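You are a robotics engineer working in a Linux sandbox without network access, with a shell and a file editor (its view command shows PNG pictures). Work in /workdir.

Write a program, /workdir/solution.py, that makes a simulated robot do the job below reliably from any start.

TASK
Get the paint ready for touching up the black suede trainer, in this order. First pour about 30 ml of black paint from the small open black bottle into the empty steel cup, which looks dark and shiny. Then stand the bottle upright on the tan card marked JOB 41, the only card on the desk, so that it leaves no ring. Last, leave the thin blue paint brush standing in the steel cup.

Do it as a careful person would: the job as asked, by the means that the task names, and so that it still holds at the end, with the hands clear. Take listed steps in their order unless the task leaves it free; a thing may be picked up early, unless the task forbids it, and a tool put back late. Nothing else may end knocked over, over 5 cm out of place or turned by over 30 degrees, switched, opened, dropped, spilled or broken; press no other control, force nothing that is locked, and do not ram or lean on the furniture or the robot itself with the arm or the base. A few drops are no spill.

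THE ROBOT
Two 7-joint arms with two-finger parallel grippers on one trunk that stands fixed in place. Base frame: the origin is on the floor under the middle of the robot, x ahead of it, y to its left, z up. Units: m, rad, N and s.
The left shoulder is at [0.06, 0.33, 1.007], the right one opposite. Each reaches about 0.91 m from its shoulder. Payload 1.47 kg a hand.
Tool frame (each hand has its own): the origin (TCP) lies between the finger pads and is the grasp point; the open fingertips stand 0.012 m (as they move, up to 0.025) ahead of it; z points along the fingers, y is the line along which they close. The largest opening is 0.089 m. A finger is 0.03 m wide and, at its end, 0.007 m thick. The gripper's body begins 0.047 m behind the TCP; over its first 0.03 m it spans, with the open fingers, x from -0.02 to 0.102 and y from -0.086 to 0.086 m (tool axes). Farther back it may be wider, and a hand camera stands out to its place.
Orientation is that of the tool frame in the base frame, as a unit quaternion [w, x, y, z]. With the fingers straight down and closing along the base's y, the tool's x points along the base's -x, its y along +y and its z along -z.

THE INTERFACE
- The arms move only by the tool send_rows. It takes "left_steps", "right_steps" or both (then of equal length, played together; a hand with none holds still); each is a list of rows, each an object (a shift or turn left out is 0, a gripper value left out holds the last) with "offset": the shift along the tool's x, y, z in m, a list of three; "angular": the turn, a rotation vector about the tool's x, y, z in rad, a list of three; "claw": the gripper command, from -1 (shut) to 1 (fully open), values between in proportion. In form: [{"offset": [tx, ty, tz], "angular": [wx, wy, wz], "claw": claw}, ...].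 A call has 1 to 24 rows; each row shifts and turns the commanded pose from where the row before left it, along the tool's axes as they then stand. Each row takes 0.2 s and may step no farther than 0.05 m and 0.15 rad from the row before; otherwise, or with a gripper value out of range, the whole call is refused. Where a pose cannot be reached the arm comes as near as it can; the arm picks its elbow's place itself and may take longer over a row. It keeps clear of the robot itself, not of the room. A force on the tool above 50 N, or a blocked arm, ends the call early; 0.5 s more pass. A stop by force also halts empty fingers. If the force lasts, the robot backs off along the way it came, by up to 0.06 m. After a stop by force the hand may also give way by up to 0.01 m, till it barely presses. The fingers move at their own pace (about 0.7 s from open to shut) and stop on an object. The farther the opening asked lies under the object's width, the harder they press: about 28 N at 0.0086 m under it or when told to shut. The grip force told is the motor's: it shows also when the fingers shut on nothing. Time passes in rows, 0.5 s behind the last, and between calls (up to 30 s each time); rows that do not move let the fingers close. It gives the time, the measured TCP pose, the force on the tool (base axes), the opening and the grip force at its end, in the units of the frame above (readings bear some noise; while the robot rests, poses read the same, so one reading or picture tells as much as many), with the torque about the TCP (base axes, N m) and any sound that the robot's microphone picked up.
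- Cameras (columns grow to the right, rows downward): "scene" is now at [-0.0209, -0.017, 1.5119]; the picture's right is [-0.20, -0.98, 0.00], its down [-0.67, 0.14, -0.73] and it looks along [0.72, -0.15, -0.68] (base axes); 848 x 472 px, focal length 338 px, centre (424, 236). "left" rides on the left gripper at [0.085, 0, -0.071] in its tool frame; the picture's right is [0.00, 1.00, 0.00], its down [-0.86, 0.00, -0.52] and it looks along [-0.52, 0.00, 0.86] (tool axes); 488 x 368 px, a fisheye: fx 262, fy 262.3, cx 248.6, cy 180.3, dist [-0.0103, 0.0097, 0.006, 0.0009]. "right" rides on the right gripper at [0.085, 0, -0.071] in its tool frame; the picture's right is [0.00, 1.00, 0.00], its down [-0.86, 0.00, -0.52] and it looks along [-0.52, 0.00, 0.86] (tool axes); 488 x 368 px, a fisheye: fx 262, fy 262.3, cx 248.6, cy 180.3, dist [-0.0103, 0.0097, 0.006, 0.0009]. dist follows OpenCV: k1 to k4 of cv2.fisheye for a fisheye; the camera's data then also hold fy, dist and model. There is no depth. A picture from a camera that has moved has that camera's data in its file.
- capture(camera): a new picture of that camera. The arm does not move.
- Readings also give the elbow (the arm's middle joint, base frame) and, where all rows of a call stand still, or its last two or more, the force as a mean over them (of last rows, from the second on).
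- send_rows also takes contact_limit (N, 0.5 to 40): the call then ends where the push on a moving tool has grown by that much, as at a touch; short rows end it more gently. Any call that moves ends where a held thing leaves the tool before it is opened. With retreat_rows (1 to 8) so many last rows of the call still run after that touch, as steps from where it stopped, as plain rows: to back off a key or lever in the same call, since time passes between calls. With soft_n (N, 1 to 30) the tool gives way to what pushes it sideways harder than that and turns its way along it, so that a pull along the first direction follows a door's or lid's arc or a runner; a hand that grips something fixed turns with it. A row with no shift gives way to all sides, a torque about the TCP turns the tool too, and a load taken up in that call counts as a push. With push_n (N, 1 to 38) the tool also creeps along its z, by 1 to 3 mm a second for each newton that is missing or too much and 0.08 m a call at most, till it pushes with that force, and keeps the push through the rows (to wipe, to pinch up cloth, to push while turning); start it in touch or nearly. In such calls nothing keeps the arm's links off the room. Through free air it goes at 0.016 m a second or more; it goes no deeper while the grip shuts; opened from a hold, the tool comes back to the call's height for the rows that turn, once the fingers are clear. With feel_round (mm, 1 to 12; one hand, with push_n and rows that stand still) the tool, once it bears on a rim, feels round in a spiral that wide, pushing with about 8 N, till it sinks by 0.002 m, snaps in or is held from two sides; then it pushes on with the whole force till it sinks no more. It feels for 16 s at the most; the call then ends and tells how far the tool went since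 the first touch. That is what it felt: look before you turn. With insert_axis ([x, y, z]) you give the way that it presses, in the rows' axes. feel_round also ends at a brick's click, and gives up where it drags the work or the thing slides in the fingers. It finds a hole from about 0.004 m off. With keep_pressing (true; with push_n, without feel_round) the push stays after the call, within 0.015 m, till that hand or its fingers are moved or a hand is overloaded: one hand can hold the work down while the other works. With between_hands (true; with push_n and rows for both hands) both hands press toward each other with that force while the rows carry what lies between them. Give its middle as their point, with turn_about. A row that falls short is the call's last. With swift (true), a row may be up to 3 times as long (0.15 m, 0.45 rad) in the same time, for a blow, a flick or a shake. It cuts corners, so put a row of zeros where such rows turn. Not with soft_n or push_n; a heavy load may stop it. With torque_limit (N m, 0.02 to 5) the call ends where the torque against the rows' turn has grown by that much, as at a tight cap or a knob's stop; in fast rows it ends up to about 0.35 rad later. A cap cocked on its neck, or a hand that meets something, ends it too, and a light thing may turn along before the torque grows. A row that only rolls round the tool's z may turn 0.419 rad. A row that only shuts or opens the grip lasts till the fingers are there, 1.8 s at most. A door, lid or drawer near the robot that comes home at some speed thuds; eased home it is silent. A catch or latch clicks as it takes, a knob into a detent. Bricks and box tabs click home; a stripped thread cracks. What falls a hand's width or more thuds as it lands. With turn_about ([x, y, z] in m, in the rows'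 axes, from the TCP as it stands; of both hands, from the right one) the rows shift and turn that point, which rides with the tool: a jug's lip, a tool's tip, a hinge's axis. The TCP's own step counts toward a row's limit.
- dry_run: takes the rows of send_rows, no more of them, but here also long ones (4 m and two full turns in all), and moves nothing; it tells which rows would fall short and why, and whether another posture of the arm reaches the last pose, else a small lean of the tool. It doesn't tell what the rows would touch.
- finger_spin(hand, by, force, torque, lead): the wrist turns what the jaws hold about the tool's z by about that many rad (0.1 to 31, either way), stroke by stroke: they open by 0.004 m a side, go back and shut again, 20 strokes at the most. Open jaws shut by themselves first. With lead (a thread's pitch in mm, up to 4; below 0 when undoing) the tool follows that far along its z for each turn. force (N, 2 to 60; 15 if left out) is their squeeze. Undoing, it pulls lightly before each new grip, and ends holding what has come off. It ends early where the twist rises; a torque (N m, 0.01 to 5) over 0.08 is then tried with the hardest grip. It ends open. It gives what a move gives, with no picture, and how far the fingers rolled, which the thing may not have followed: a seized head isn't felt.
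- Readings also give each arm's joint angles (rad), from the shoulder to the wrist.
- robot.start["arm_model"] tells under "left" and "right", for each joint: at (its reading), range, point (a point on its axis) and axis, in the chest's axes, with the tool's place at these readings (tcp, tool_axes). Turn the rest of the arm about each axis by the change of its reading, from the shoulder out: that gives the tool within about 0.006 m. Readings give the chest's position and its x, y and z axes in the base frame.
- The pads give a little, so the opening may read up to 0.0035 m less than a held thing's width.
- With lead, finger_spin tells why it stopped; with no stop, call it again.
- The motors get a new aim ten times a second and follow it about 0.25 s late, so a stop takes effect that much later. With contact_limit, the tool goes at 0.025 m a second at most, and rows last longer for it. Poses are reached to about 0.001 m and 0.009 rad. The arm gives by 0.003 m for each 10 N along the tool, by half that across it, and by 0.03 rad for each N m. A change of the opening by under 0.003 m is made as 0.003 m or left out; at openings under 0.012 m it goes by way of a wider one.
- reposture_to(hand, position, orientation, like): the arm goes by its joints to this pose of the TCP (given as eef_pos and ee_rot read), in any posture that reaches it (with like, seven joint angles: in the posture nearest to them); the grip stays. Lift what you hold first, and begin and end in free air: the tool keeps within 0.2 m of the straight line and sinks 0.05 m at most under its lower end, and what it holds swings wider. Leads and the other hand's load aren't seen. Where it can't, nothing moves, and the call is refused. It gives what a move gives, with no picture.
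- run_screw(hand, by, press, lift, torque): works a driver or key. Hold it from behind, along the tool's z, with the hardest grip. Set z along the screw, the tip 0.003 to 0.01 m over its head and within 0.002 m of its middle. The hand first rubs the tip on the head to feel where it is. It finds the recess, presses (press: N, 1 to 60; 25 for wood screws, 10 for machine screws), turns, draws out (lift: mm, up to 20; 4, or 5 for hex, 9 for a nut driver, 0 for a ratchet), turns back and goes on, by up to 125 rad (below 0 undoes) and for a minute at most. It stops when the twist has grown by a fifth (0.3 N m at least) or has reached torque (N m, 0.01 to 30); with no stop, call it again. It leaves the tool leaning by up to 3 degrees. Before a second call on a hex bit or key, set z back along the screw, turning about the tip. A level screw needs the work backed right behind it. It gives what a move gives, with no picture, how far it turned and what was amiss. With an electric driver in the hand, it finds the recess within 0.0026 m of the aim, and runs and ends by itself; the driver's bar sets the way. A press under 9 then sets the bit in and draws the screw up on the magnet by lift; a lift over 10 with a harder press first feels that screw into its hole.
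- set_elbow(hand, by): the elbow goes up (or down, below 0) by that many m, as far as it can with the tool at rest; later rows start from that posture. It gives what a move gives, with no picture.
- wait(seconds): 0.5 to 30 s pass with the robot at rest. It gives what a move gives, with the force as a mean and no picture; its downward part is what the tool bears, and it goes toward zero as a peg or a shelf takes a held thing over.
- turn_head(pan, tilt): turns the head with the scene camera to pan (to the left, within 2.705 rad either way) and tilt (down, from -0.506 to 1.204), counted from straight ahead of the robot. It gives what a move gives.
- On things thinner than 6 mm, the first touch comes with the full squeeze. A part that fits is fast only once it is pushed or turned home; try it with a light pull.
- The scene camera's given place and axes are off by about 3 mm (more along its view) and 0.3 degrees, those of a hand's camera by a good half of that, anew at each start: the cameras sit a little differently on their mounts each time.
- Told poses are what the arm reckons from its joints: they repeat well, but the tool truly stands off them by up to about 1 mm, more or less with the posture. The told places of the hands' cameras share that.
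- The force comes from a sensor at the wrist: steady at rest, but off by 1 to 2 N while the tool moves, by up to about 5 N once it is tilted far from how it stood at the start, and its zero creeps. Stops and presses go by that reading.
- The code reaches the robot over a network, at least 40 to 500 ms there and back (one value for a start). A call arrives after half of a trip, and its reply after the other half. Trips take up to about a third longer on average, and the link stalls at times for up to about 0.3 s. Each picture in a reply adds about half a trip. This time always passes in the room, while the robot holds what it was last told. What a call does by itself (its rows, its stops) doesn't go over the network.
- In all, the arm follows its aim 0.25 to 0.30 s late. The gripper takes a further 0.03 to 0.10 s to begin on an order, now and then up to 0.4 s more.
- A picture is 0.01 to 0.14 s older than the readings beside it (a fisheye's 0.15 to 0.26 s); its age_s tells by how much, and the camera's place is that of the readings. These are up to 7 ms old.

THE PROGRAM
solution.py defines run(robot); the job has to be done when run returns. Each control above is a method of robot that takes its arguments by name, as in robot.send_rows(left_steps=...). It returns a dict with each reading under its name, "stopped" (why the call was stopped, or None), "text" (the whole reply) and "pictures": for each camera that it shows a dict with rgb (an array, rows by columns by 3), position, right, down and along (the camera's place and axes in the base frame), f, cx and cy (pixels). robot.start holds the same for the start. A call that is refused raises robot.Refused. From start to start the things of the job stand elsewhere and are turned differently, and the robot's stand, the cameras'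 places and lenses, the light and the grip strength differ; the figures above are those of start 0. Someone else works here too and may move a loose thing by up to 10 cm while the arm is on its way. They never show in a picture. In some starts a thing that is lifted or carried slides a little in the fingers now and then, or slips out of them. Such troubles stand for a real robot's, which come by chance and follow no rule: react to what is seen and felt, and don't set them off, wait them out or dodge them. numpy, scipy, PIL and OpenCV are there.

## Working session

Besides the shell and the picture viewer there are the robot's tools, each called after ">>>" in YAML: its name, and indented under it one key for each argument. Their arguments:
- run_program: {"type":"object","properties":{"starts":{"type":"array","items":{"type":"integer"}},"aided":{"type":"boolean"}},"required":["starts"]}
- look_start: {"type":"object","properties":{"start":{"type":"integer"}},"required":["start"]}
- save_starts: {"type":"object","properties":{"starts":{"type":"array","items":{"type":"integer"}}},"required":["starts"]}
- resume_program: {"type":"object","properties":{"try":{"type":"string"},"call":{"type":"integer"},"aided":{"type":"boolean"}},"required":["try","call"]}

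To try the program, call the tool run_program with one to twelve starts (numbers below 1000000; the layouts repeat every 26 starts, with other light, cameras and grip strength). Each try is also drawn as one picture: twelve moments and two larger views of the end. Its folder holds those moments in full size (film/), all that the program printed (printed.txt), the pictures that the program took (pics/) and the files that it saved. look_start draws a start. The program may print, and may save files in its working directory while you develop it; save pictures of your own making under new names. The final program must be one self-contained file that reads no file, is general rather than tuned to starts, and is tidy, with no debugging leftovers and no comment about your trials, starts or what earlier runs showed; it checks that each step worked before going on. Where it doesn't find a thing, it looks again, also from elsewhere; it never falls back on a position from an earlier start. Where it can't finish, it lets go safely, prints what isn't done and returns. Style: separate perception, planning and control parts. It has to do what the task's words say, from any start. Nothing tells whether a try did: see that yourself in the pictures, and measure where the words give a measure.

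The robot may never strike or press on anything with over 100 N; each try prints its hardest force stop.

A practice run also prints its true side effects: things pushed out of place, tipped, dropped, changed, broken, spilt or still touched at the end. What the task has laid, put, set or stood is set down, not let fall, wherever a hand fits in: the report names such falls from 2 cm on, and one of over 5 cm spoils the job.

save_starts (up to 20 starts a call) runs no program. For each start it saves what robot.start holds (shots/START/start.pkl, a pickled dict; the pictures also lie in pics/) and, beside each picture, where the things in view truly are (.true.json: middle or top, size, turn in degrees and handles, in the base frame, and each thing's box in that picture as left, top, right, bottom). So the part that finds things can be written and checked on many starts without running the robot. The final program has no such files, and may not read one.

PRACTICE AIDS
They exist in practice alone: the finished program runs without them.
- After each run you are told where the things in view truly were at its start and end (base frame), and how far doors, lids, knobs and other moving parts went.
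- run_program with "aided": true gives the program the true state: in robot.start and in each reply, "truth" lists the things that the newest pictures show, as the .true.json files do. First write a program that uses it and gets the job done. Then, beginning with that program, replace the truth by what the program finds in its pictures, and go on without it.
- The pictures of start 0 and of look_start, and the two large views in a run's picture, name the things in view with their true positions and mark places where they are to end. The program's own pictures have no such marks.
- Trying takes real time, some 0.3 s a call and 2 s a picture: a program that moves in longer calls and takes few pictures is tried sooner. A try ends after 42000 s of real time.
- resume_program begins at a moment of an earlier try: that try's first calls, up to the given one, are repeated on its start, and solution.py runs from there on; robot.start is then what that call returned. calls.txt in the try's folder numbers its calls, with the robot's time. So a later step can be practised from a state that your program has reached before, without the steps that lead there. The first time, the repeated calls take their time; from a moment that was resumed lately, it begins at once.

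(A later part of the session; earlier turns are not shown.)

>>> run_program:
  starts: [324,325,326,327,328,329,330,331,332,333,334,335]

```text
start 324: the program ran to its end; ended at 514 s after 219 calls; force stops 0; side effects: none; picture: runs/038_start324/film.png
truly, at the start (base frame, m): black paint bottle middle [0.561, 0.397, 0.737], turned 87.0 degrees; steel cup middle [0.625, -0.433, 0.746], turned 175.0 degrees; job board middle [0.822, -0.192, 0.701], turned 10.0 degrees; paint brush middle [0.558, 0.117, 0.712], turned 131.0 degrees; suede trainer middle [0.569, -0.075, 0.756], turned 125.0 degrees; black paint cap middle [0.49, 0.215, 0.709], turned 15.0 degrees; phone middle [0.554, 0.135, 0.704], turned 1.0 degrees; padlock key ring middle [0.564, 0.2, 0.712], turned to -3.8 degrees (shut -120.0, open 120.0)
truly, at the end (base frame, m): black paint bottle middle [0.821, -0.191, 0.739], turned 44.0 degrees; steel cup middle [0.625, -0.433, 0.746], turned 175.0 degrees; job board middle [0.822, -0.192, 0.701], turned 10.0 degrees; paint brush middle [0.639, -0.445, 0.788], turned 129.0 degrees; sauce cap middle [0.697, 0.386, 0.902], turned -78.0 degrees; sauce bottle middle [0.697, 0.386, 0.804], turned -78.0 degrees; flask cap middle [0.802, 0.381, 0.881], turned -78.0 degrees; stud box lid middle [0.595, 0.31, 0.728], turned 1.0 degrees; lock button middle [0.539, 0.3, 0.714], slid to -0.0 (shut 0.0, open 0.001); unlock button middle [0.532, 0.292, 0.714], slid to -0.0 (shut 0.0, open 0.001); find button middle [0.524, 0.284, 0.714], slid to -0.0 (shut 0.0, open 0.001)
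truly, parts that move: padlock key ring turns from -120 (shut) to 120 (open) degrees: -3.8 at the start, -4.7 to -3.7 on the way, -3.7 at the end; find button slides from 0 (shut) to 1 (open) mm: -0 at the start, -0 to -0 on the way, -0 at the end; unlock button slides from 0 (shut) to 1 (open) mm: -0 at the start, -0 to -0 on the way, -0 at the end; lock button slides from 0 (shut) to 1 (open) mm: -0 at the start, -0 to -0 on the way, -0 at the end; brass key turns from -100 (shut) to 100 (open) degrees: -0 at the start, -0 to -0 on the way, -0 at the end; drawer key turns from -100 (shut) to 100 (open) degrees: 0 at the start, 0 to 0 on the way, 0 at the end; padlock shackle turns from 0 (shut) to -180 (open) degrees: -183.6 at the start, -183.6 to -183.6 on the way, -183.6 at the end; padlock key turns from 0 (shut) to 90 (open) degrees: -0 at the start, -0 to -0 on the way, -0 at the end
About 33 ml are in the cup.
Done.

start 325: the program ran to its end; ended at 348 s after 195 calls; force stops 0; side effects: black paint tipped; spilled 41 ml or g; key ring was pushed out of place; black paint was dropped, not set down; something was spilt; picture: runs/038_start325/film.png
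truly, at the start (base frame, m): black paint bottle middle [0.871, 0.441, 0.737], turned -45.0 degrees; steel cup middle [0.455, -0.21, 0.746], turned -31.0 degrees; job board middle [0.851, -0.249, 0.701], turned 170.0 degrees; paint brush middle [0.76, 0.253, 0.712], turned 86.0 degrees
truly, at the end (base frame, m): black paint bottle middle [0.936, 0.428, 0.724], turned -145.0 degrees; steel cup middle [0.455, -0.21, 0.746], turned -31.0 degrees; job board middle [0.851, -0.249, 0.701], turned 170.0 degrees; paint brush middle [0.76, 0.253, 0.712], turned 86.0 degrees
truly, parts that move: padlock key turns from 0 (shut) to 90 (open) degrees: -0 at the start, -0 to -0 on the way, -0 at the end; ticket button slides from 0 (shut) to 2 (open) mm: -0 at the start, -0 to -0 on the way, -0 at the end; brass key turns from -100 (shut) to 100 (open) degrees: -0 at the start, -0 to 12.4 on the way, 12.4 at the end; drawer key turns from -100 (shut) to 100 (open) degrees: 0 at the start, 0 to 59.6 on the way, 59.6 at the end; lock button slides from 0 (shut) to 1 (open) mm: -0 at the start, -0 to -0 on the way, -0 at the end; unlock button slides from 0 (shut) to 1 (open) mm: -0 at the start, -0 to -0 on the way, -0 at the end; find button slides from 0 (shut) to 1 (open) mm: -0 at the start, -0 to -0 on the way, -0 at the end; key ring turns from -20 (shut) to 150 (open) degrees: -1.2 at the start, -1.2 to -1.2 on the way, -1.2 at the end
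Trouble: the left hand lost what it held.
Trouble: the left hand has no clear way.
Trouble: the left hand has no clear way.
Trouble: the left hand has no clear way.
Not done: pour the paint into the cup; stand the bottle on the card; stand the brush in the cup.

start 326: the program ran to its end; ended at 407 s after 194 calls; force stops 0; side effects: none; picture: runs/038_start326/film.png
truly, at the start (base frame, m): black paint bottle middle [0.594, 0.396, 0.737], turned 142.0 degrees; steel cup middle [0.541, -0.33, 0.746], turned 156.0 degrees; job board middle [0.891, -0.199, 0.701], turned 142.0 degrees; paint brush middle [0.558, 0.117, 0.712], turned 131.0 degrees; black paint cap middle [0.49, 0.215, 0.709], turned 15.0 degrees; phone middle [0.554, 0.135, 0.704], turned 1.0 degrees; motorbike key middle [0.51, 0.243, 0.705], turned 170.0 degrees; padlock key middle [0.582, 0.199, 0.713], turned to -0.0 degrees (shut 0.0, open 90.0); suede trainer middle [0.569, -0.075, 0.756], turned 125.0 degrees; key remote middle [0.526, 0.288, 0.707], turned 46.0 degrees
truly, at the end (base frame, m): black paint bottle middle [0.893, -0.195, 0.739], turned 154.0 degrees; steel cup middle [0.541, -0.33, 0.746], turned 156.0 degrees; job board middle [0.891, -0.199, 0.701], turned 142.0 degrees; paint brush middle [0.558, -0.334, 0.788], turned 163.0 degrees; sauce cap middle [0.697, 0.386, 0.902], turned -78.0 degrees; sauce bottle middle [0.697, 0.386, 0.804], turned -78.0 degrees; flask cap middle [0.802, 0.381, 0.881], turned -78.0 degrees; stud box lid middle [0.595, 0.31, 0.728], turned 1.0 degrees
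truly, parts that move: padlock key turns from 0 (shut) to 90 (open) degrees: -0 at the start, -0 to -0 on the way, -0 at the end; brass key turns from -100 (shut) to 100 (open) degrees: -0 at the start, -0 to -0 on the way, -0 at the end; drawer key turns from -100 (shut) to 100 (open) degrees: 0 at the start, 0 to 0 on the way, 0 at the end; padlock shackle turns from 0 (shut) to -180 (open) degrees: -183.6 at the start, -183.6 to -183.6 on the way, -183.6 at the end; ticket button slides from 0 (shut) to 2 (open) mm: -0 at the start, -0 to -0 on the way, -0 at the end; lock button slides from 0 (shut) to 1 (open) mm: -0 at the start, -0 to -0 on the way, -0 at the end; unlock button slides from 0 (shut) to 1 (open) mm: -0 at the start, -0 to -0 on the way, -0 at the end; find button slides from 0 (shut) to 1 (open) mm: -0 at the start, -0 to -0 on the way, -0 at the end
About 28 ml are in the cup.
Done.

start 327: the program ran to its end; ended at 502 s after 251 calls; force stops 0; side effects: black paint tipped; spilled 38 ml or g; black paint was dropped, not set down; something was spilt; picture: runs/038_start327/film.png
truly, at the start (base frame, m): black paint bottle middle [0.618, 0.344, 0.737], turned -117.0 degrees; steel cup middle [0.665, -0.359, 0.746], turned 99.0 degrees; job board middle [0.878, -0.137, 0.701], turned -100.0 degrees; paint brush middle [0.558, 0.067, 0.712], turned 131.0 degrees; black paint cap middle [0.49, 0.165, 0.709], turned 15.0 degrees; motorbike key middle [0.51, 0.193, 0.705], turned 170.0 degrees; sauce cap middle [0.697, 0.336, 0.902], turned -78.0 degrees; key remote middle [0.526, 0.238, 0.707], turned 46.0 degrees; padlock key middle [0.582, 0.149, 0.713], turned to -0.0 degrees (shut 0.0, open 90.0); brass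 key middle [0.565, 0.209, 0.706], turned to -0.0 degrees (shut -100.0, open 100.0); stud box lid middle [0.595, 0.26, 0.728], turned 1.0 degrees; phone middle [0.554, 0.085, 0.704], turned 1.0 degrees; key bunch middle [0.569, 0.225, 0.703], turned 0.0 degrees; drawer key middle [0.568, 0.222, 0.701], turned to 0.0 degrees (shut -100.0, open 100.0); padlock middle [0.632, 0.147, 0.711], turned -3.0 degrees; empty sachet middle [0.615, 0.086, 0.701], its own corners [[0.6, 0.063, 0.7], [0.63, 0.064, 0.7], [0.629, 0.109, 0.7], [0.599, 0.108, 0.7]], 100% lying open
truly, at the end (base frame, m): black paint bottle middle [0.619, -0.305, 0.724], turned 115.0 degrees; steel cup middle [0.666, -0.359, 0.746], turned 98.0 degrees; job board middle [0.878, -0.137, 0.701], turned -100.0 degrees; paint brush middle [0.558, 0.067, 0.712], turned 131.0 degrees; sauce cap middle [0.697, 0.336, 0.902], turned -78.0 degrees; sauce bottle middle [0.697, 0.336, 0.804], turned -78.0 degrees
truly, parts that move: padlock key turns from 0 (shut) to 90 (open) degrees: -0 at the start, -0 to -0 on the way, -0 at the end; brass key turns from -100 (shut) to 100 (open) degrees: -0 at the start, -0 to -0 on the way, -0 at the end; drawer key turns from -100 (shut) to 100 (open) degrees: 0 at the start, 0 to 0 on the way, 0 at the end; padlock shackle turns from 0 (shut) to -180 (open) degrees: -183.6 at the start, -183.6 to -183.6 on the way, -183.6 at the end; ticket button slides from 0 (shut) to 2 (open) mm: -0 at the start, -0 to -0 on the way, -0 at the end; lock button slides from 0 (shut) to 1 (open) mm: -0 at the start, -0 to -0 on the way, -0 at the end; unlock button slides from 0 (shut) to 1 (open) mm: -0 at the start, -0 to -0 on the way, -0 at the end; find button slides from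 0 (shut) to 1 (open) mm: -0 at the start, -0 to -0 on the way, -0 at the end
Trouble: the right hand lost what it held.
Trouble: the right hand was stopped: stopped in row 5 (right hand): the held thing left the tool; the commanded pose is now the measured one.
Trouble: the right hand lost what it held.
Trouble: the left hand has no clear way.
Not done: pour the paint into the cup; stand the bottle on the card; stand the brush in the cup.

start 328: the program ran to its end; ended at 482 s after 224 calls; force stops 0; side effects: none; picture: runs/038_start328/film.png
truly, at the start (base frame, m): black paint bottle middle [0.504, 0.328, 0.737], turned 0.0 degrees; steel cup middle [0.679, -0.411, 0.746], turned 29.0 degrees; job board middle [0.88, -0.184, 0.701], turned 32.0 degrees; paint brush middle [0.558, 0.117, 0.712], turned 131.0 degrees; black paint cap middle [0.49, 0.215, 0.709], turned 15.0 degrees; phone middle [0.554, 0.135, 0.704], turned 1.0 degrees; motorbike key middle [0.51, 0.243, 0.705], turned 170.0 degrees; padlock key middle [0.582, 0.199, 0.713], turned to -0.0 degrees (shut 0.0, open 90.0); suede trainer middle [0.569, -0.075, 0.756], turned 125.0 degrees; key remote middle [0.526, 0.288, 0.707], turned 46.0 degrees; empty sachet middle [0.615, 0.136, 0.701], its own corners [[0.6, 0.113, 0.7], [0.63, 0.114, 0.7], [0.629, 0.159, 0.7], [0.599, 0.158, 0.7]], 100% lying open; brass key middle [0.565, 0.259, 0.706], turned to -0.0 degrees (shut -100.0, open 100.0)
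truly, at the end (base frame, m): black paint bottle middle [0.88, -0.181, 0.739], turned -66.0 degrees; steel cup middle [0.679, -0.411, 0.746], turned 29.0 degrees; job board middle [0.88, -0.184, 0.701], turned 32.0 degrees; paint brush middle [0.692, -0.423, 0.788], turned 134.0 degrees; sauce cap middle [0.697, 0.386, 0.902], turned -78.0 degrees; sauce bottle middle [0.697, 0.386, 0.804], turned -78.0 degrees; flask cap middle [0.802, 0.381, 0.881], turned -78.0 degrees; stud box lid middle [0.595, 0.31, 0.728], turned 1.0 degrees; lock button middle [0.539, 0.3, 0.714], slid to -0.0 (shut 0.0, open 0.001); unlock button middle [0.532, 0.292, 0.714], slid to -0.0 (shut 0.0, open 0.001); find button middle [0.524, 0.284, 0.714], slid to -0.0 (shut 0.0, open 0.001)
truly, parts that move: padlock key turns from 0 (shut) to 90 (open) degrees: -0 at the start, -0 to -0 on the way, -0 at the end; brass key turns from -100 (shut) to 100 (open) degrees: -0 at the start, -0 to -0 on the way, -0 at the end; drawer key turns from -100 (shut) to 100 (open) degrees: 0 at the start, 0 to 0 on the way, 0 at the end; padlock shackle turns from 0 (shut) to -180 (open) degrees: -183.6 at the start, -183.6 to -183.6 on the way, -183.6 at the end; lock button slides from 0 (shut) to 1 (open) mm: -0 at the start, -0 to -0 on the way, -0 at the end; ticket button slides from 0 (shut) to 2 (open) mm: -0 at the start, -0 to -0 on the way, -0 at the end; unlock button slides from 0 (shut) to 1 (open) mm: -0 at the start, -0 to -0 on the way, -0 at the end; find button slides from 0 (shut) to 1 (open) mm: -0 at the start, -0 to -0 on the way, -0 at the end
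About 29 ml are in the cup.
Done.

start 329: the program ran to its end; ended at 925 s after 463 calls; force stops 0; side effects: black paint tipped; spilled 47 ml or g; black paint was dropped, not set down; something was spilt; picture: runs/038_start329/film.png
truly, at the start (base frame, m): black paint bottle middle [0.863, 0.315, 0.737], turned -12.0 degrees; steel cup middle [0.568, -0.254, 0.746], turned 134.0 degrees; job board middle [0.784, -0.399, 0.701], turned -106.0 degrees; paint brush middle [0.689, 0.112, 0.712], turned 86.0 degrees; suede trainer middle [0.562, -0.031, 0.756], turned 80.0 degrees
truly, at the end (base frame, m): black paint bottle middle [0.888, 0.047, 0.024], turned 120.0 degrees; steel cup middle [0.568, -0.254, 0.746], turned 134.0 degrees; job board middle [0.784, -0.399, 0.701], turned -106.0 degrees; paint brush middle [0.689, 0.112, 0.712], turned 86.0 degrees
truly, parts that move: padlock key turns from 0 (shut) to 90 (open) degrees: -0 at the start, -0 to -0 on the way, -0 at the end; brass key turns from -100 (shut) to 100 (open) degrees: -0 at the start, -0 to -0 on the way, -0 at the end; drawer key turns from -100 (shut) to 100 (open) degrees: 0 at the start, 0 to 0 on the way, 0 at the end; ticket button slides from 0 (shut) to 2 (open) mm: -0 at the start, -0 to -0 on the way, -0 at the end; pack lid turns from 0 (shut) to 140 (open) degrees: -0 at the start, -0 to -0 on the way, -0 at the end; key ring turns from -20 (shut) to 150 (open) degrees: -1.2 at the start, -1.2 to -1.2 on the way, -1.2 at the end; padlock key ring turns from -120 (shut) to 120 (open) degrees: -3.8 at the start, -3.8 to -3.8 on the way, -3.8 at the end; lock button slides from 0 (shut) to 1 (open) mm: -0 at the start, -0 to -0 on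 the way, -0 at the end
Trouble: the right hand lost what it held.
Trouble: not found: bottle.
Trouble: not found: bottle.
Trouble: not found: bottle.
Not done: pour the paint into the cup; stand the bottle on the card; stand the brush in the cup.

start 330: the program ran to its end; ended at 393 s after 207 calls; force stops 0; side effects: none; picture: runs/038_start330/film.png
truly, at the start (base frame, m): black paint bottle middle [0.504, 0.278, 0.737], turned 0.0 degrees; steel cup middle [0.642, -0.381, 0.746], turned -127.0 degrees; job board middle [0.805, -0.154, 0.701], turned 178.0 degrees; paint brush middle [0.558, 0.067, 0.712], turned 131.0 degrees; black paint cap middle [0.49, 0.165, 0.709], turned 15.0 degrees; suede trainer middle [0.569, -0.125, 0.756], turned 125.0 degrees; motorbike key middle [0.51, 0.193, 0.705], turned 170.0 degrees; find button middle [0.524, 0.234, 0.714], slid to -0.0 (shut 0.0, open 0.001); phone middle [0.554, 0.085, 0.704], turned 1.0 degrees; key remote middle [0.526, 0.238, 0.707], turned 46.0 degrees; padlock key middle [0.582, 0.149, 0.713], turned to -0.0 degrees (shut 0.0, open 90.0); sauce cap middle [0.697, 0.336, 0.902], turned -78.0 degrees; brass key middle [0.565, 0.209, 0.706], turned to -0.0 degrees (shut -100.0, open 100.0); key bunch middle [0.569, 0.225, 0.703], turned 0.0 degrees; stud box lid middle [0.595, 0.26, 0.728], turned 1.0 degrees; padlock middle [0.632, 0.147, 0.711], turned -3.0 degrees
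truly, at the end (base frame, m): black paint bottle middle [0.804, -0.153, 0.739], turned -55.0 degrees; steel cup middle [0.642, -0.381, 0.746], turned -127.0 degrees; job board middle [0.805, -0.154, 0.701], turned 178.0 degrees; paint brush middle [0.653, -0.396, 0.788], turned 129.0 degrees; sauce cap middle [0.697, 0.336, 0.902], turned -78.0 degrees; sauce bottle middle [0.697, 0.336, 0.804], turned -78.0 degrees
truly, parts that move: find button slides from 0 (shut) to 1 (open) mm: -0 at the start, -0 to -0 on the way, -0 at the end; padlock key turns from 0 (shut) to 90 (open) degrees: -0 at the start, -0 to -0 on the way, -0 at the end; brass key turns from -100 (shut) to 100 (open) degrees: -0 at the start, -0 to -0 on the way, -0 at the end; drawer key turns from -100 (shut) to 100 (open) degrees: 0 at the start, 0 to 0 on the way, 0 at the end; padlock shackle turns from 0 (shut) to -180 (open) degrees: -183.6 at the start, -183.6 to -183.6 on the way, -183.6 at the end; ticket button slides from 0 (shut) to 2 (open) mm: -0 at the start, -0 to -0 on the way, -0 at the end; lock button slides from 0 (shut) to 1 (open) mm: -0 at the start, -0 to -0 on the way, -0 at the end; unlock button slides from 0 (shut) to 1 (open) mm: -0 at the start, -0 to -0 on the way, -0 at the end
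About 28 ml are in the cup.
Done.

start 331: the program ran to its end; ended at 418 s after 216 calls; force stops 0; side effects: none; picture: runs/038_start331/film.png
truly, at the start (base frame, m): black paint bottle middle [0.521, 0.373, 0.737], turned 98.0 degrees; steel cup middle [0.555, -0.348, 0.746], turned 84.0 degrees; job board middle [0.772, -0.139, 0.701], turned -168.0 degrees; paint brush middle [0.558, 0.117, 0.712], turned 131.0 degrees; black paint cap middle [0.49, 0.215, 0.709], turned 15.0 degrees; phone middle [0.554, 0.135, 0.704], turned 1.0 degrees; motorbike key middle [0.51, 0.243, 0.705], turned 170.0 degrees; suede trainer middle [0.569, -0.075, 0.756], turned 125.0 degrees; padlock key middle [0.582, 0.199, 0.713], turned to -0.0 degrees (shut 0.0, open 90.0)
truly, at the end (base frame, m): black paint bottle middle [0.772, -0.134, 0.739], turned 101.0 degrees; steel cup middle [0.555, -0.348, 0.746], turned 84.0 degrees; job board middle [0.772, -0.139, 0.701], turned -168.0 degrees; paint brush middle [0.574, -0.356, 0.793], turned 155.0 degrees; sauce cap middle [0.697, 0.386, 0.902], turned -78.0 degrees; sauce bottle middle [0.697, 0.386, 0.804], turned -78.0 degrees; flask cap middle [0.802, 0.381, 0.881], turned -78.0 degrees; stud box lid middle [0.595, 0.31, 0.728], turned 1.0 degrees
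truly, parts that move: padlock key turns from 0 (shut) to 90 (open) degrees: -0 at the start, -0 to -0 on the way, -0 at the end; brass key turns from -100 (shut) to 100 (open) degrees: -0 at the start, -0 to -0 on the way, -0 at the end; drawer key turns from -100 (shut) to 100 (open) degrees: 0 at the start, 0 to 0 on the way, 0 at the end; padlock shackle turns from 0 (shut) to -180 (open) degrees: -183.6 at the start, -183.6 to -183.6 on the way, -183.6 at the end; ticket button slides from 0 (shut) to 2 (open) mm: -0 at the start, -0 to -0 on the way, -0 at the end; unlock button slides from 0 (shut) to 1 (open) mm: -0 at the start, -0 to -0 on the way, -0 at the end; find button slides from 0 (shut) to 1 (open) mm: -0 at the start, -0 to -0 on the way, -0 at the end; lock button slides from 0 (shut) to 1 (open) mm: -0 at the start, -0 to -0 on the way, -0 at the end
About 29 ml are in the cup.
Done.

start 332: the program ran to its end; ended at 974 s after 522 calls; force stops 0; side effects: none; picture: runs/038_start332/film.png
truly, at the start (base frame, m): black paint bottle middle [0.513, 0.316, 0.737], turned 88.0 degrees; steel cup middle [0.527, -0.364, 0.746], turned 140.0 degrees; job board middle [0.883, -0.111, 0.701], turned 98.0 degrees; paint brush middle [0.558, 0.067, 0.712], turned 131.0 degrees; suede trainer middle [0.569, -0.125, 0.756], turned 125.0 degrees; black paint cap middle [0.49, 0.165, 0.709], turned 15.0 degrees; motorbike key middle [0.51, 0.193, 0.705], turned 170.0 degrees; phone middle [0.554, 0.085, 0.704], turned 1.0 degrees; padlock key middle [0.582, 0.149, 0.713], turned to -0.0 degrees (shut 0.0, open 90.0); sauce cap middle [0.697, 0.336, 0.902], turned -78.0 degrees; key remote middle [0.526, 0.238, 0.707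], turned 46.0 degrees; brass key middle [0.565, 0.209, 0.706], turned to -0.0 degrees (shut -100.0, open 100.0)
truly, at the end (base frame, m): black paint bottle middle [0.865, -0.111, 0.739], turned 121.0 degrees; steel cup middle [0.527, -0.364, 0.746], turned 140.0 degrees; job board middle [0.883, -0.111, 0.701], turned 98.0 degrees; paint brush middle [0.543, -0.37, 0.789], turned 157.0 degrees; sauce cap middle [0.697, 0.336, 0.902], turned -78.0 degrees; sauce bottle middle [0.697, 0.336, 0.804], turned -78.0 degrees
truly, parts that move: padlock key turns from 0 (shut) to 90 (open) degrees: -0 at the start, -0 to -0 on the way, -0 at the end; brass key turns from -100 (shut) to 100 (open) degrees: -0 at the start, -0 to -0 on the way, -0 at the end; drawer key turns from -100 (shut) to 100 (open) degrees: 0 at the start, 0 to 0 on the way, 0 at the end; padlock shackle turns from 0 (shut) to -180 (open) degrees: -183.6 at the start, -183.6 to -183.6 on the way, -183.6 at the end; ticket button slides from 0 (shut) to 2 (open) mm: -0 at the start, -0 to -0 on the way, -0 at the end; find button slides from 0 (shut) to 1 (open) mm: -0 at the start, -0 to -0 on the way, -0 at the end; unlock button slides from 0 (shut) to 1 (open) mm: -0 at the start, -0 to -0 on the way, -0 at the end; lock button slides from 0 (shut) to 1 (open) mm: -0 at the start, -0 to -0 on the way, -0 at the end
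Trouble: not found: card.
Trouble: not found: card.
About 31 ml are in the cup.
Done.

start 333: the program ran to its end; ended at 422 s after 219 calls; force stops 0; side effects: none; picture: runs/038_start333/film.png
truly, at the start (base frame, m): black paint bottle middle [0.504, 0.278, 0.737], turned 0.0 degrees; steel cup middle [0.64, -0.389, 0.746], turned 140.0 degrees; job board middle [0.835, -0.192, 0.701], turned -132.0 degrees; paint brush middle [0.558, 0.067, 0.712], turned 131.0 degrees; suede trainer middle [0.569, -0.125, 0.756], turned 125.0 degrees; black paint cap middle [0.49, 0.165, 0.709], turned 15.0 degrees; sauce cap middle [0.697, 0.336, 0.902], turned -78.0 degrees
truly, at the end (base frame, m): black paint bottle middle [0.835, -0.189, 0.739], turned -50.0 degrees; steel cup middle [0.64, -0.389, 0.746], turned 140.0 degrees; job board middle [0.835, -0.192, 0.701], turned -132.0 degrees; paint brush middle [0.654, -0.401, 0.788], turned 135.0 degrees; sauce cap middle [0.697, 0.336, 0.902], turned -78.0 degrees; sauce bottle middle [0.697, 0.336, 0.804], turned -78.0 degrees
truly, parts that move: brass key turns from -100 (shut) to 100 (open) degrees: -0 at the start, -0 to -0 on the way, -0 at the end; drawer key turns from -100 (shut) to 100 (open) degrees: 0 at the start, 0 to 0 on the way, 0 at the end; padlock key turns from 0 (shut) to 90 (open) degrees: -0 at the start, -0 to -0 on the way, -0 at the end; padlock shackle turns from 0 (shut) to -180 (open) degrees: -183.6 at the start, -183.6 to -183.6 on the way, -183.6 at the end; lock button slides from 0 (shut) to 1 (open) mm: -0 at the start, -0 to -0 on the way, -0 at the end; ticket button slides from 0 (shut) to 2 (open) mm: -0 at the start, -0 to -0 on the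 way, -0 at the end; unlock button slides from 0 (shut) to 1 (open) mm: -0 at the start, -0 to -0 on the way, -0 at the end; find button slides from 0 (shut) to 1 (open) mm: -0 at the start, -0 to -0 on the way, -0 at the end
About 30 ml are in the cup.
Done.

start 334: the program ran to its end; ended at 344 s after 173 calls; force stops 0; side effects: none; picture: runs/038_start334/film.png
truly, at the start (base frame, m): black paint bottle middle [0.532, 0.423, 0.737], turned 153.0 degrees; steel cup middle [0.706, -0.277, 0.746], turned 144.0 degrees; job board middle [0.799, -0.052, 0.701], turned 25.0 degrees; paint brush middle [0.558, 0.167, 0.712], turned 131.0 degrees; suede trainer middle [0.569, -0.025, 0.756], turned 125.0 degrees
truly, at the end (base frame, m): black paint bottle middle [0.802, -0.046, 0.739], turned 100.0 degrees; steel cup middle [0.706, -0.277, 0.746], turned 144.0 degrees; job board middle [0.799, -0.052, 0.701], turned 25.0 degrees; paint brush middle [0.724, -0.284, 0.793], turned 155.0 degrees; sauce cap middle [0.697, 0.436, 0.902], turned -78.0 degrees; sauce bottle middle [0.697, 0.436, 0.804], turned -78.0 degrees; flask cap middle [0.802, 0.431, 0.881], turned -78.0 degrees; stud box lid middle [0.595, 0.36, 0.728], turned 1.0 degrees; lock button middle [0.539, 0.35, 0.714], slid to -0.0 (shut 0.0, open 0.001); unlock button middle [0.532, 0.342, 0.714], slid to -0.0 (shut 0.0, open 0.001); find button middle [0.524, 0.334, 0.714], slid to -0.0 (shut 0.0, open 0.001); key remote middle [0.526, 0.338, 0.707], turned 46.0 degrees; key bunch middle [0.569, 0.325, 0.703], turned 0.0 degrees; drawer key middle [0.568, 0.322, 0.701], turned to 0.0 degrees (shut -100.0, open 100.0)
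truly, parts that move: brass key turns from -100 (shut) to 100 (open) degrees: -0 at the start, -0 to -0 on the way, -0 at the end; padlock key turns from 0 (shut) to 90 (open) degrees: -0 at the start, -0 to -0 on the way, -0 at the end; drawer key turns from -100 (shut) to 100 (open) degrees: 0 at the start, 0 to 0 on the way, 0 at the end; ticket button slides from 0 (shut) to 2 (open) mm: -0 at the start, -0 to -0 on the way, -0 at the end; padlock shackle turns from 0 (shut) to -180 (open) degrees: -183.6 at the start, -183.6 to -183.6 on the way, -183.6 at the end; lock button slides from 0 (shut) to 1 (open) mm: -0 at the start, -0 to -0 on the way, -0 at the end; find button slides from 0 (shut) to 1 (open) mm: -0 at the start, -0 to -0 on the way, -0 at the end; unlock button slides from 0 (shut) to 1 (open) mm: -0 at the start, -0 to -0 on the way, -0 at the end
About 28 ml are in the cup.
Done.

start 335: the program ran to its end; ended at 466 s after 238 calls; force stops 0; side effects: none; picture: runs/038_start335/film.png
truly, at the start (base frame, m): black paint bottle middle [0.878, 0.381, 0.737], turned -56.0 degrees; steel cup middle [0.274, -0.153, 0.746], turned -38.0 degrees; job board middle [0.711, -0.201, 0.701], turned -179.0 degrees; paint brush middle [0.689, 0.183, 0.712], turned 86.0 degrees; suede trainer middle [0.562, 0.04, 0.756], turned 80.0 degrees; ticket button middle [0.779, -0.004, 0.801], slid to -0.0 (shut 0.0, open 0.002)
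truly, at the end (base frame, m): black paint bottle middle [0.71, -0.199, 0.739], turned -105.0 degrees; steel cup middle [0.274, -0.153, 0.746], turned -38.0 degrees; job board middle [0.711, -0.201, 0.701], turned -179.0 degrees; paint brush middle [0.267, -0.169, 0.788], turned 60.0 degrees
truly, parts that move: ticket button slides from 0 (shut) to 2 (open) mm: -0 at the start, -0 to -0 on the way, -0 at the end; padlock key turns from 0 (shut) to 90 (open) degrees: -0 at the start, -0 to -0 on the way, -0 at the end; brass key turns from -100 (shut) to 100 (open) degrees: -0 at the start, -0 to -0 on the way, -0 at the end; drawer key turns from -100 (shut) to 100 (open) degrees: 0 at the start, 0 to 0 on the way, 0 at the end; key ring turns from -20 (shut) to 150 (open) degrees: -1.2 at the start, -1.2 to -1.2 on the way, -1.2 at the end; padlock key ring turns from -120 (shut) to 120 (open) degrees: -3.8 at the start, -4.7 to -3.7 on the way, -3.7 at the end; shackle leg slides from 0 (shut) to 12 (open) mm: 12 at the start, 12 to 12 on the way, 12 at the end; padlock shackle turns from 0 (shut) to -180 (open) degrees: -183.6 at the start, -183.6 to -183.6 on the way, -183.6 at the end
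About 30 ml are in the cup.
Done.
```

```bash
cd /workdir; ls runs/038_start325 runs/038_start325/pics | head -70; head -c 1500 runs/038_start325/calls.txt; echo; cat dev/sumlog.py | head -40; cat dev/trace.py
```

```text
runs/038_start325:
calls.txt
film
film.png
pics
printed.txt
solution.py

runs/038_start325/pics:
000_left.json
000_left.png
000_right.json
000_right.png
000_scene.json
000_scene.png
004_left.json
004_left.png
006_left.json
006_left.png
008_left.json
008_left.png
011_left.json
011_left.png
013_left.json
013_left.png
015_left.json
015_left.png
018_left.json
018_left.png
020_left.json
020_left.png
022_left.json
022_left.png
028_right.json
028_right.png
030_right.json
030_right.png
032_right.json
032_right.png
035_right.json
035_right.png
037_right.json
037_right.png
039_right.json
039_right.png
042_right.json
042_right.png
044_right.json
044_right.png
046_right.json
046_right.png
056_left.json
056_left.png
060_left.json
060_left.png
063_left.json
063_left.png
077_left.json
077_left.png
079_left.json
079_left.png
082_left.json
082_left.png
084_left.json
084_left.png
086_left.json
086_left.png
089_left.json
089_left.png
091_left.json
1 0.8 s send_rows
2 5.3 s reposture_to
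3 5.5 s capture
4 7.5 s send_rows
5 7.7 s capture
6 9.8 s send_rows
7 9.9 s capture
8 12.0 s send_rows
9 12.1 s capture
10 14.2 s send_rows
11 14.3 s capture
12 16.4 s send_rows
13 16.5 s capture
14 18.6 s send_rows
15 18.7 s capture
16 20.8 s send_rows
17 20.9 s capture
18 23.0 s send_rows
19 23.1 s capture
20 26.6 s send_rows
21 27.5 s send_rows
22 33.0 s reposture_to
23 33.1 s capture
24 35.2 s send_rows
25 35.3 s capture
26 37.4 s send_rows
27 37.5 s capture
28 39.6 s send_rows
29 39.8 s capture
30 41.9 s send_rows
31 42.0 s capture
32 44.1 s send_rows
33 44.2 s capture
34 46.4 s send_rows
35 46.5 s capture
36 48.5 s send_rows
37 48.7 s capture
38 50.8 s send_rows
39 50.9 s capture
40 54.6 s send_rows
41 84.0 s send_rows
42 86.8 s set_elbow
43 86.9 s dry_run
44 90.5 s send_rows
45 93.2 s send_rows
46 93.3 s capture
47 95.2 s send_rows
48 98.6 s send_rows
49 98.7 s capture
50 100.4 s send_rows
51 102.2 s send_rows
52 102.3 s capture
53 104.9 s send_rows
54 106.3 s wait
55 106.5 s dry_run
56 110.7 s send_rows
57 110.8 s dry_run
58 112.2 s send_rows
59 113.5 s dry_run
60 117.1 s send_rows
61 118.8 s send_rows
62 120.3 s reposture_to
63 120.4 s capture
64 122.5 s send_rows
65 122.6 s capture
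66 124.8 s send_rows
67 124.9 s capture
68 127.0 s send_rows
69 127.1 s capture
70 129.2 s send_rows
71 129.3 s capture
72 131.4 s send_rows
73 131.5 s capture
74 133.6 s send_rows
75 133.7 s capture
76 135.8 s send_rows
77 135.9 s capture
78 138.0 s
import sys,glob,re
for run in sys.argv[1:]:
  for d in sorted(glob.glob(f'/workdir/runs/{run}*')):
    L=open(d+'/log.txt').read().split('\n'); print(d.split('/')[-1])
    out=[]; n=0; dry=0
    for i,l in enumerate(L):
        if 'DRY no' in l: dry+=1
        if 'TROUBLE' in l or ('DRY no' in l and dry<2) or ('stopped' in l and 'as was asked' not in l and 'as much as' not in l and 'changed by' not in l and 'TEXT' not in l) or 'sound' in l:
            n+=1
            if n<6: print('   ',i,l[:170])
        m=re.match(r'\s+(find_ring|find_card|find_brush|refit_brush|refit_bottle|pinched_brush|paint_in_cup) None',l)
        if m: out.append(f'{i}:{m.group(1)}=None')
        if 'brush_stands_in False' in l or 'card_has_moved True' in l: out.append(f'{i}:{l.strip()}')
        m=re.match(r'\s+ranked \((\d+), (\d+), (\S+)\)',l)
        if m and 'ranked' not in L[i+1] and 'ranked' not in L[i-1] and (m.group(3)=='None' or float(m.group(3))<1.5): out.append(f'{i}:rank{m.group(1)}/{m.group(2)}={m.group(3)}')
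    print('    dry',dry,' '.join(out)[:300])
# ---- development only ----
import pickle, traceback, json
LOG=open('log.txt','w')
def log(*a): print(*a,file=LOG,flush=True)
np.set_printoptions(precision=4,suppress=True,linewidth=200)
NV=[0]; TAG=['']
_call=Hand._call
NC=[0]
def call(self,control,**k):
    NC[0]+=1
    if NC[0]>900: raise RuntimeError('watchdog')
    r=_call(self,control,**k)
    if control!='capture':
        log(f"{r['time_s']:.1f} {self.name[0]} {control} p{self.pose.p} w{self.width:.4f} F{r.get(self.name+'_mean force') or r[self.name+'_wrist_force']} q{np.round(self.joints,2)}",r['stopped'] or '', *[v for k,v in r.items() if 'sound' in k or 'heard' in k])
        if r['stopped'] and 'as was asked' not in r['stopped']: log('   TEXT',r['text'][:700])
    return r
Hand._call=call
_look=Hand.look
def look(self):
    v=_look(self); import inspect
    who=[f.function for f in inspect.stack()[1:5] if not f.function.startswith(('look_past','<')) and f.function!='look'][0]
    NV[0]+=1; t=self.readings.get('truth') or []
    log(f'  VIEW {NV[0]+2} {self.name} {who} {TAG[0]}',*[f"{x['name']}{x['centre']}t{x.get('tilt')}" for x in t if x['name'] in('black paint bottle','steel cup','paint brush') and who!='survey'])
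    META.append(dict(n=NV[0]+2,hand=self.name,who=who,tag=TAG[0],width=self.width,truth=t,t=self.readings['time_s'],held=None if JOB[0].held is None else (JOB[0].held.p,JOB[0].held.R),cup=JOB[0].cup,z=JOB[0].desk and JOB[0].desk.z))
    return v
META=[]; JOB=[None]
Hand.look=look
_can=Hand.can_follow
def can(self,poses):
    ok=_can(self,poses)
    if not ok: log('  DRY no',self.robot.dry_run(**{f"{self.name}_steps": rows_between([self.pose] + poses)})['text'][:400])
    return ok
Hand.can_follow=can
def wrap(name,show):
    f=globals()[name]
    def g(*a,**k):
        r=f(*a,**k); log('  ',name,show(r,*a) if r is not None else None); return r
    globals()[name]=g
wrap('find_ring',lambda r,*a:r); wrap('find_card',lambda r,*a:r); wrap('find_brush',lambda r,*a:r); wrap('refit_brush',lambda r,*a:r)
wrap('refit_bottle',lambda r,v,h,*a:((r.world(BOTTLE_HEIGHT*UP)*1000).round(1),'tilt',round(float(np.degrees(np.arccos(min(1,(v.tool.R@r.R)[2,2])))),1),v.tool.world(r.world(0.037*UP))))
wrap('paint_in_cup',lambda r,*a:r); wrap('card_has_moved',lambda r,*a:r)
wrap('pinched_brush',lambda r,*a:(r.butt,round(float(np.degrees(np.arcsin(r.way[2]))),1))); wrap('brush_stands_in',lambda r,*a:r)
wrap('ranked',lambda r,*a:(len(r),len(a[0]),round(float(r[0].score),2) if r else None))
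_rl=Job.read_level
def rl(self,most):
    ml=_rl(self,most); log('GAUGE',round(ml,1),'most',round(most,1)); print('gauge',round(ml,1),'t',round(self.hands[0].readings['time_s'])); return ml
Job.read_level=rl
_tb=Job.tip_bottle
def tb(self,tilt,wary):
    log('DIP',round(np.degrees(tilt),1)); r=_tb(self,tilt,wary); print('dip',round(np.degrees(tilt),1),r is not None); return r
Job.tip_bottle=tb
_init=Job.__init__
def init(self,robot): _init(self,robot); JOB[0]=self
Job.__init__=init
_ti=Trouble.__init__
def ti(self,*a): _ti(self,*a); log('TROUBLE',*a,[f.name for f in traceback.extract_stack()[-6:-1]])
Trouble.__init__=ti
_run=run
def run(robot):
    try: _run(robot)
    finally:
        pickle.dump(META,open('meta.pkl','wb'))
        if JOB[0].desk: pickle.dump({k:(v.astype(np.float32) if getattr(v,'dtype',0)==float and v.ndim else v) for k,v in JOB[0].desk.__dict__.items()},open('desk.pkl','wb'))
```

View /workdir/runs/038_start325/film.png

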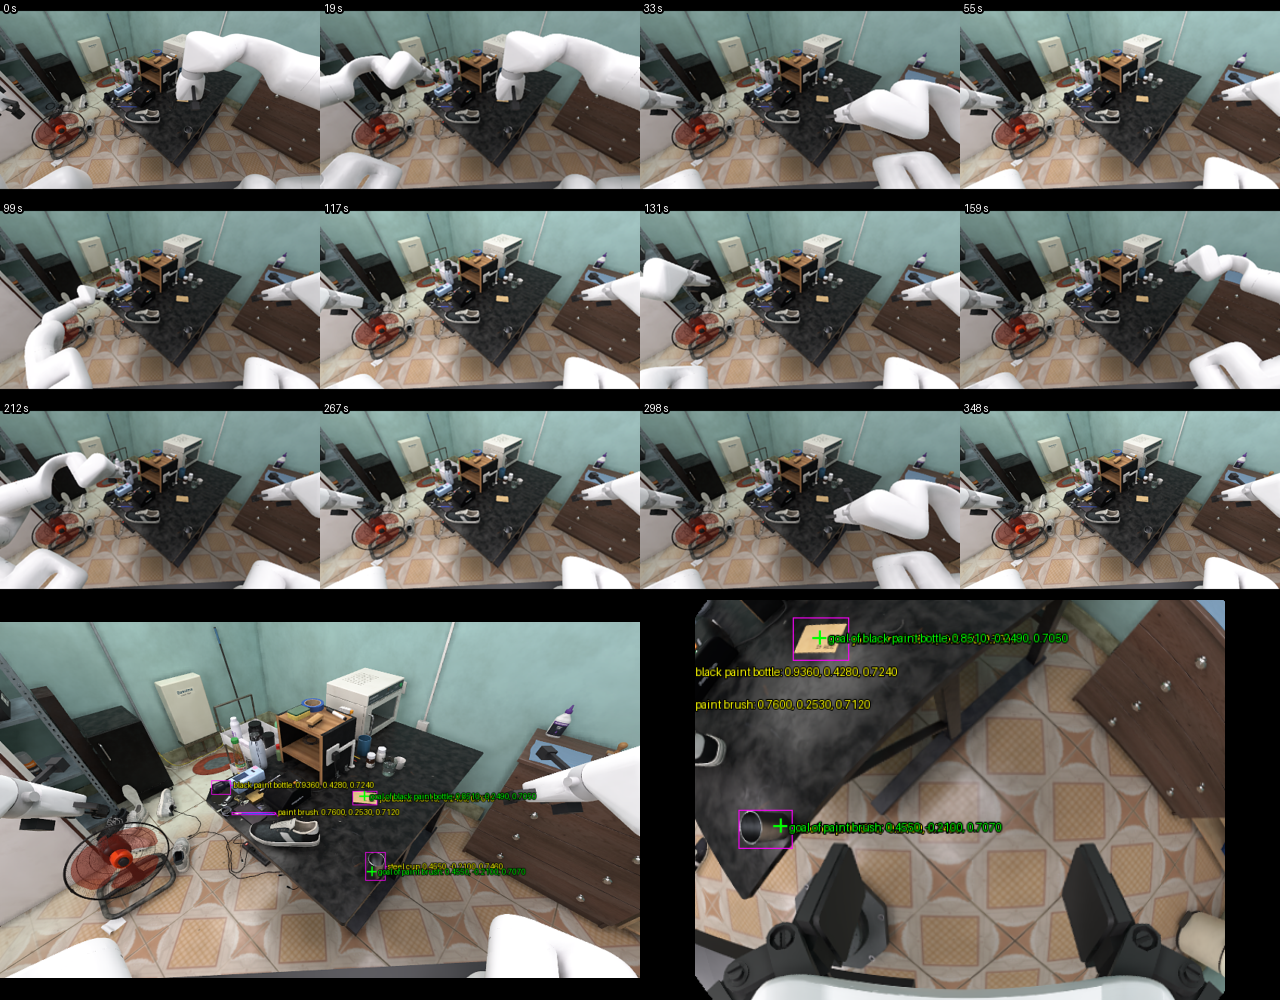

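```bash
cd /workdir; for s in 327 329; do echo == $s; grep -n "wait" runs/038_start$s/calls.txt | head -20; ls runs/038_start$s/pics/*.png | xargs -n1 basename | tr '\n' ' ' | cut -c1-900; echo; done; sed -n 40,130p runs/038_start327/calls.txt | tr '\n' ';'; echo; sed -n 40,100p runs/038_start329/calls.txt | tr '\n' ';'; cat runs/038_start325/pics/063_left.json
```

```text
== 327
64:64 139.9 s wait
83:83 180.5 s wait
154:154 312.9 s wait
160:160 323.4 s wait
000_left.png 000_right.png 000_scene.png 004_left.png 006_left.png 008_left.png 011_left.png 013_left.png 015_left.png 018_left.png 020_left.png 023_left.png 028_right.png 030_right.png 032_right.png 035_right.png 037_right.png 040_right.png 042_right.png 044_right.png 047_right.png 056_left.png 060_left.png 063_left.png 072_left.png 095_right.png 098_right.png 102_right.png 119_left.png 121_left.png 123_left.png 125_left.png 128_left.png 130_left.png 132_left.png 134_left.png 137_left.png 141_right.png 143_right.png 146_right.png 148_right.png 150_right.png 152_right.png 154_right.png 157_right.png 159_right.png 167_right.png 170_right.png 174_right.png 178_right.png 185_right.png 200_left.png 202_left.png 204_left.png 207_left.png 209_left.png 211_left.png 213_left.png 215_left.png 217_left.png 222_right.png 224_right.png 226_right.png 228_right.png 230_right.png 232_right.png 234_righ

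== 329
65:65 139.3 s wait
85:85 183.0 s wait
000_left.png 000_right.png 000_scene.png 004_left.png 006_left.png 008_left.png 011_left.png 013_left.png 015_left.png 018_left.png 020_left.png 022_left.png 028_right.png 030_right.png 032_right.png 035_right.png 037_right.png 039_right.png 042_right.png 044_right.png 046_right.png 056_left.png 060_left.png 063_left.png 072_left.png 095_right.png 099_right.png 102_right.png 115_left.png 117_left.png 119_left.png 121_left.png 124_left.png 126_left.png 128_left.png 130_left.png 132_left.png 137_right.png 139_right.png 141_right.png 143_right.png 146_right.png 148_right.png 150_right.png 152_right.png 154_right.png 160_left.png 162_left.png 164_left.png 166_left.png 168_left.png 170_left.png 173_left.png 175_left.png 177_left.png 181_right.png 183_right.png 186_right.png 188_right.png 190_right.png 192_right.png 194_right.png 196_right.png 198_right.png 204_left.png 206_left.png 208_left.p

40 59.8 s send_rows;41 89.5 s send_rows;42 90.9 s dry_run;43 93.8 s send_rows;44 96.5 s send_rows;45 96.7 s capture;46 98.5 s send_rows;47 102.0 s send_rows;48 102.2 s capture;49 104.2 s send_rows;50 106.0 s send_rows;51 106.2 s capture;52 110.9 s send_rows;53 117.1 s set_elbow;54 117.3 s dry_run;55 121.5 s send_rows;56 125.8 s send_rows;57 126.0 s capture;58 127.6 s set_elbow;59 127.8 s dry_run;60 129.3 s send_rows;61 133.0 s send_rows;62 135.1 s send_rows;63 138.5 s send_rows;64 139.9 s wait;65 141.3 s send_rows;66 144.4 s send_rows;67 145.9 s dry_run;68 150.0 s send_rows;69 153.9 s send_rows;70 158.0 s send_rows;71 159.7 s set_elbow;72 159.9 s dry_run;73 163.8 s send_rows;74 166.5 s send_rows;75 166.7 s capture;76 168.7 s send_rows;77 172.6 s send_rows;78 172.7 s capture;79 174.6 s send_rows;80 176.4 s send_rows;81 176.6 s capture;82 179.0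 s send_rows;83 180.5 s wait;84 180.7 s dry_run;85 182.2 s send_rows;86 182.4 s dry_run;87 183.9 s send_rows;88 184.1 s dry_run;89 185.6 s send_rows;90 185.8 s dry_run;91 190.3 s send_rows;92 191.5 s dry_run;93 195.6 s send_rows;94 196.7 s send_rows;95 198.6 s reposture_to;96 198.8 s capture;97 201.0 s send_rows;98 201.2 s capture;99 203.4 s send_rows;100 203.6 s capture;101 205.8 s send_rows;102 205.9 s capture;103 208.2 s send_rows;104 208.3 s capture;105 210.6 s send_rows;106 210.8 s capture;107 213.0 s send_rows;108 213.2 s capture;109 215.4 s send_rows;110 215.6 s capture;111 217.8 s send_rows;112 218.0 s capture;113 221.2 s send_rows;114 222.8 s send_rows;115 224.6 s reposture_to;116 224.8 s capture;117 227.0 s send_rows;118 227.2 s capture;119 229.5 s send_rows;120 229.7 s capture;121 231.9 s send_rows;122 232.1 s capture;123 234.3 s send_rows;124 234.5 s capture;125 236.7 s send_rows;126 236.9 s capture;127 239.3 s send_rows;128 239.5 s capture;129 241.7 s send_rows;130 241.9 s capture;
40 57.3 s send_rows;41 87.1 s send_rows;42 89.5 s set_elbow;43 89.7 s dry_run;44 93.6 s send_rows;45 96.3 s send_rows;46 96.4 s capture;47 98.4 s send_rows;48 101.9 s send_rows;49 102.1 s capture;50 103.9 s send_rows;51 105.8 s send_rows;52 105.9 s capture;53 110.5 s send_rows;54 116.4 s set_elbow;55 116.6 s dry_run;56 120.9 s send_rows;57 125.2 s send_rows;58 125.4 s capture;59 127.2 s set_elbow;60 127.5 s dry_run;61 129.0 s send_rows;62 132.8 s send_rows;63 134.8 s send_rows;64 137.8 s send_rows;65 139.3 s wait;66 140.4 s send_rows;67 143.5 s send_rows;68 146.2 s set_elbow;69 146.4 s dry_run;70 150.1 s send_rows;71 153.8 s send_rows;72 157.6 s send_rows;73 159.4 s set_elbow;74 159.6 s dry_run;75 164.3 s send_rows;76 167.0 s send_rows;77 167.1 s capture;78 169.1 s send_rows;79 173.0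 s send_rows;80 173.1 s capture;81 174.9 s send_rows;82 176.8 s send_rows;83 177.0 s capture;84 181.5 s send_rows;85 183.0 s wait;86 183.1 s dry_run;87 184.6 s send_rows;88 184.8 s dry_run;89 187.7 s send_rows;90 188.0 s dry_run;91 192.7 s send_rows;92 193.8 s send_rows;93 195.5 s reposture_to;94 195.6 s capture;95 197.8 s send_rows;96 198.0 s capture;97 200.2 s send_rows;98 200.3 s capture;99 202.5 s send_rows;100 202.7 s capture;{"position": [0.8854, 0.437, 0.8554], "right": [-0.376, -0.9266, 0.0067], "down": [-0.9075, 0.3668, -0.2049], "along": [0.1874, -0.0831, -0.9787], "f": 262.0, "cx": 248.6, "cy": 180.3, "fy": 262.3, "dist": [-0.0103, 0.0097, 0.006, 0.0009], "model": "fisheye", "age_s": 0.244}
```

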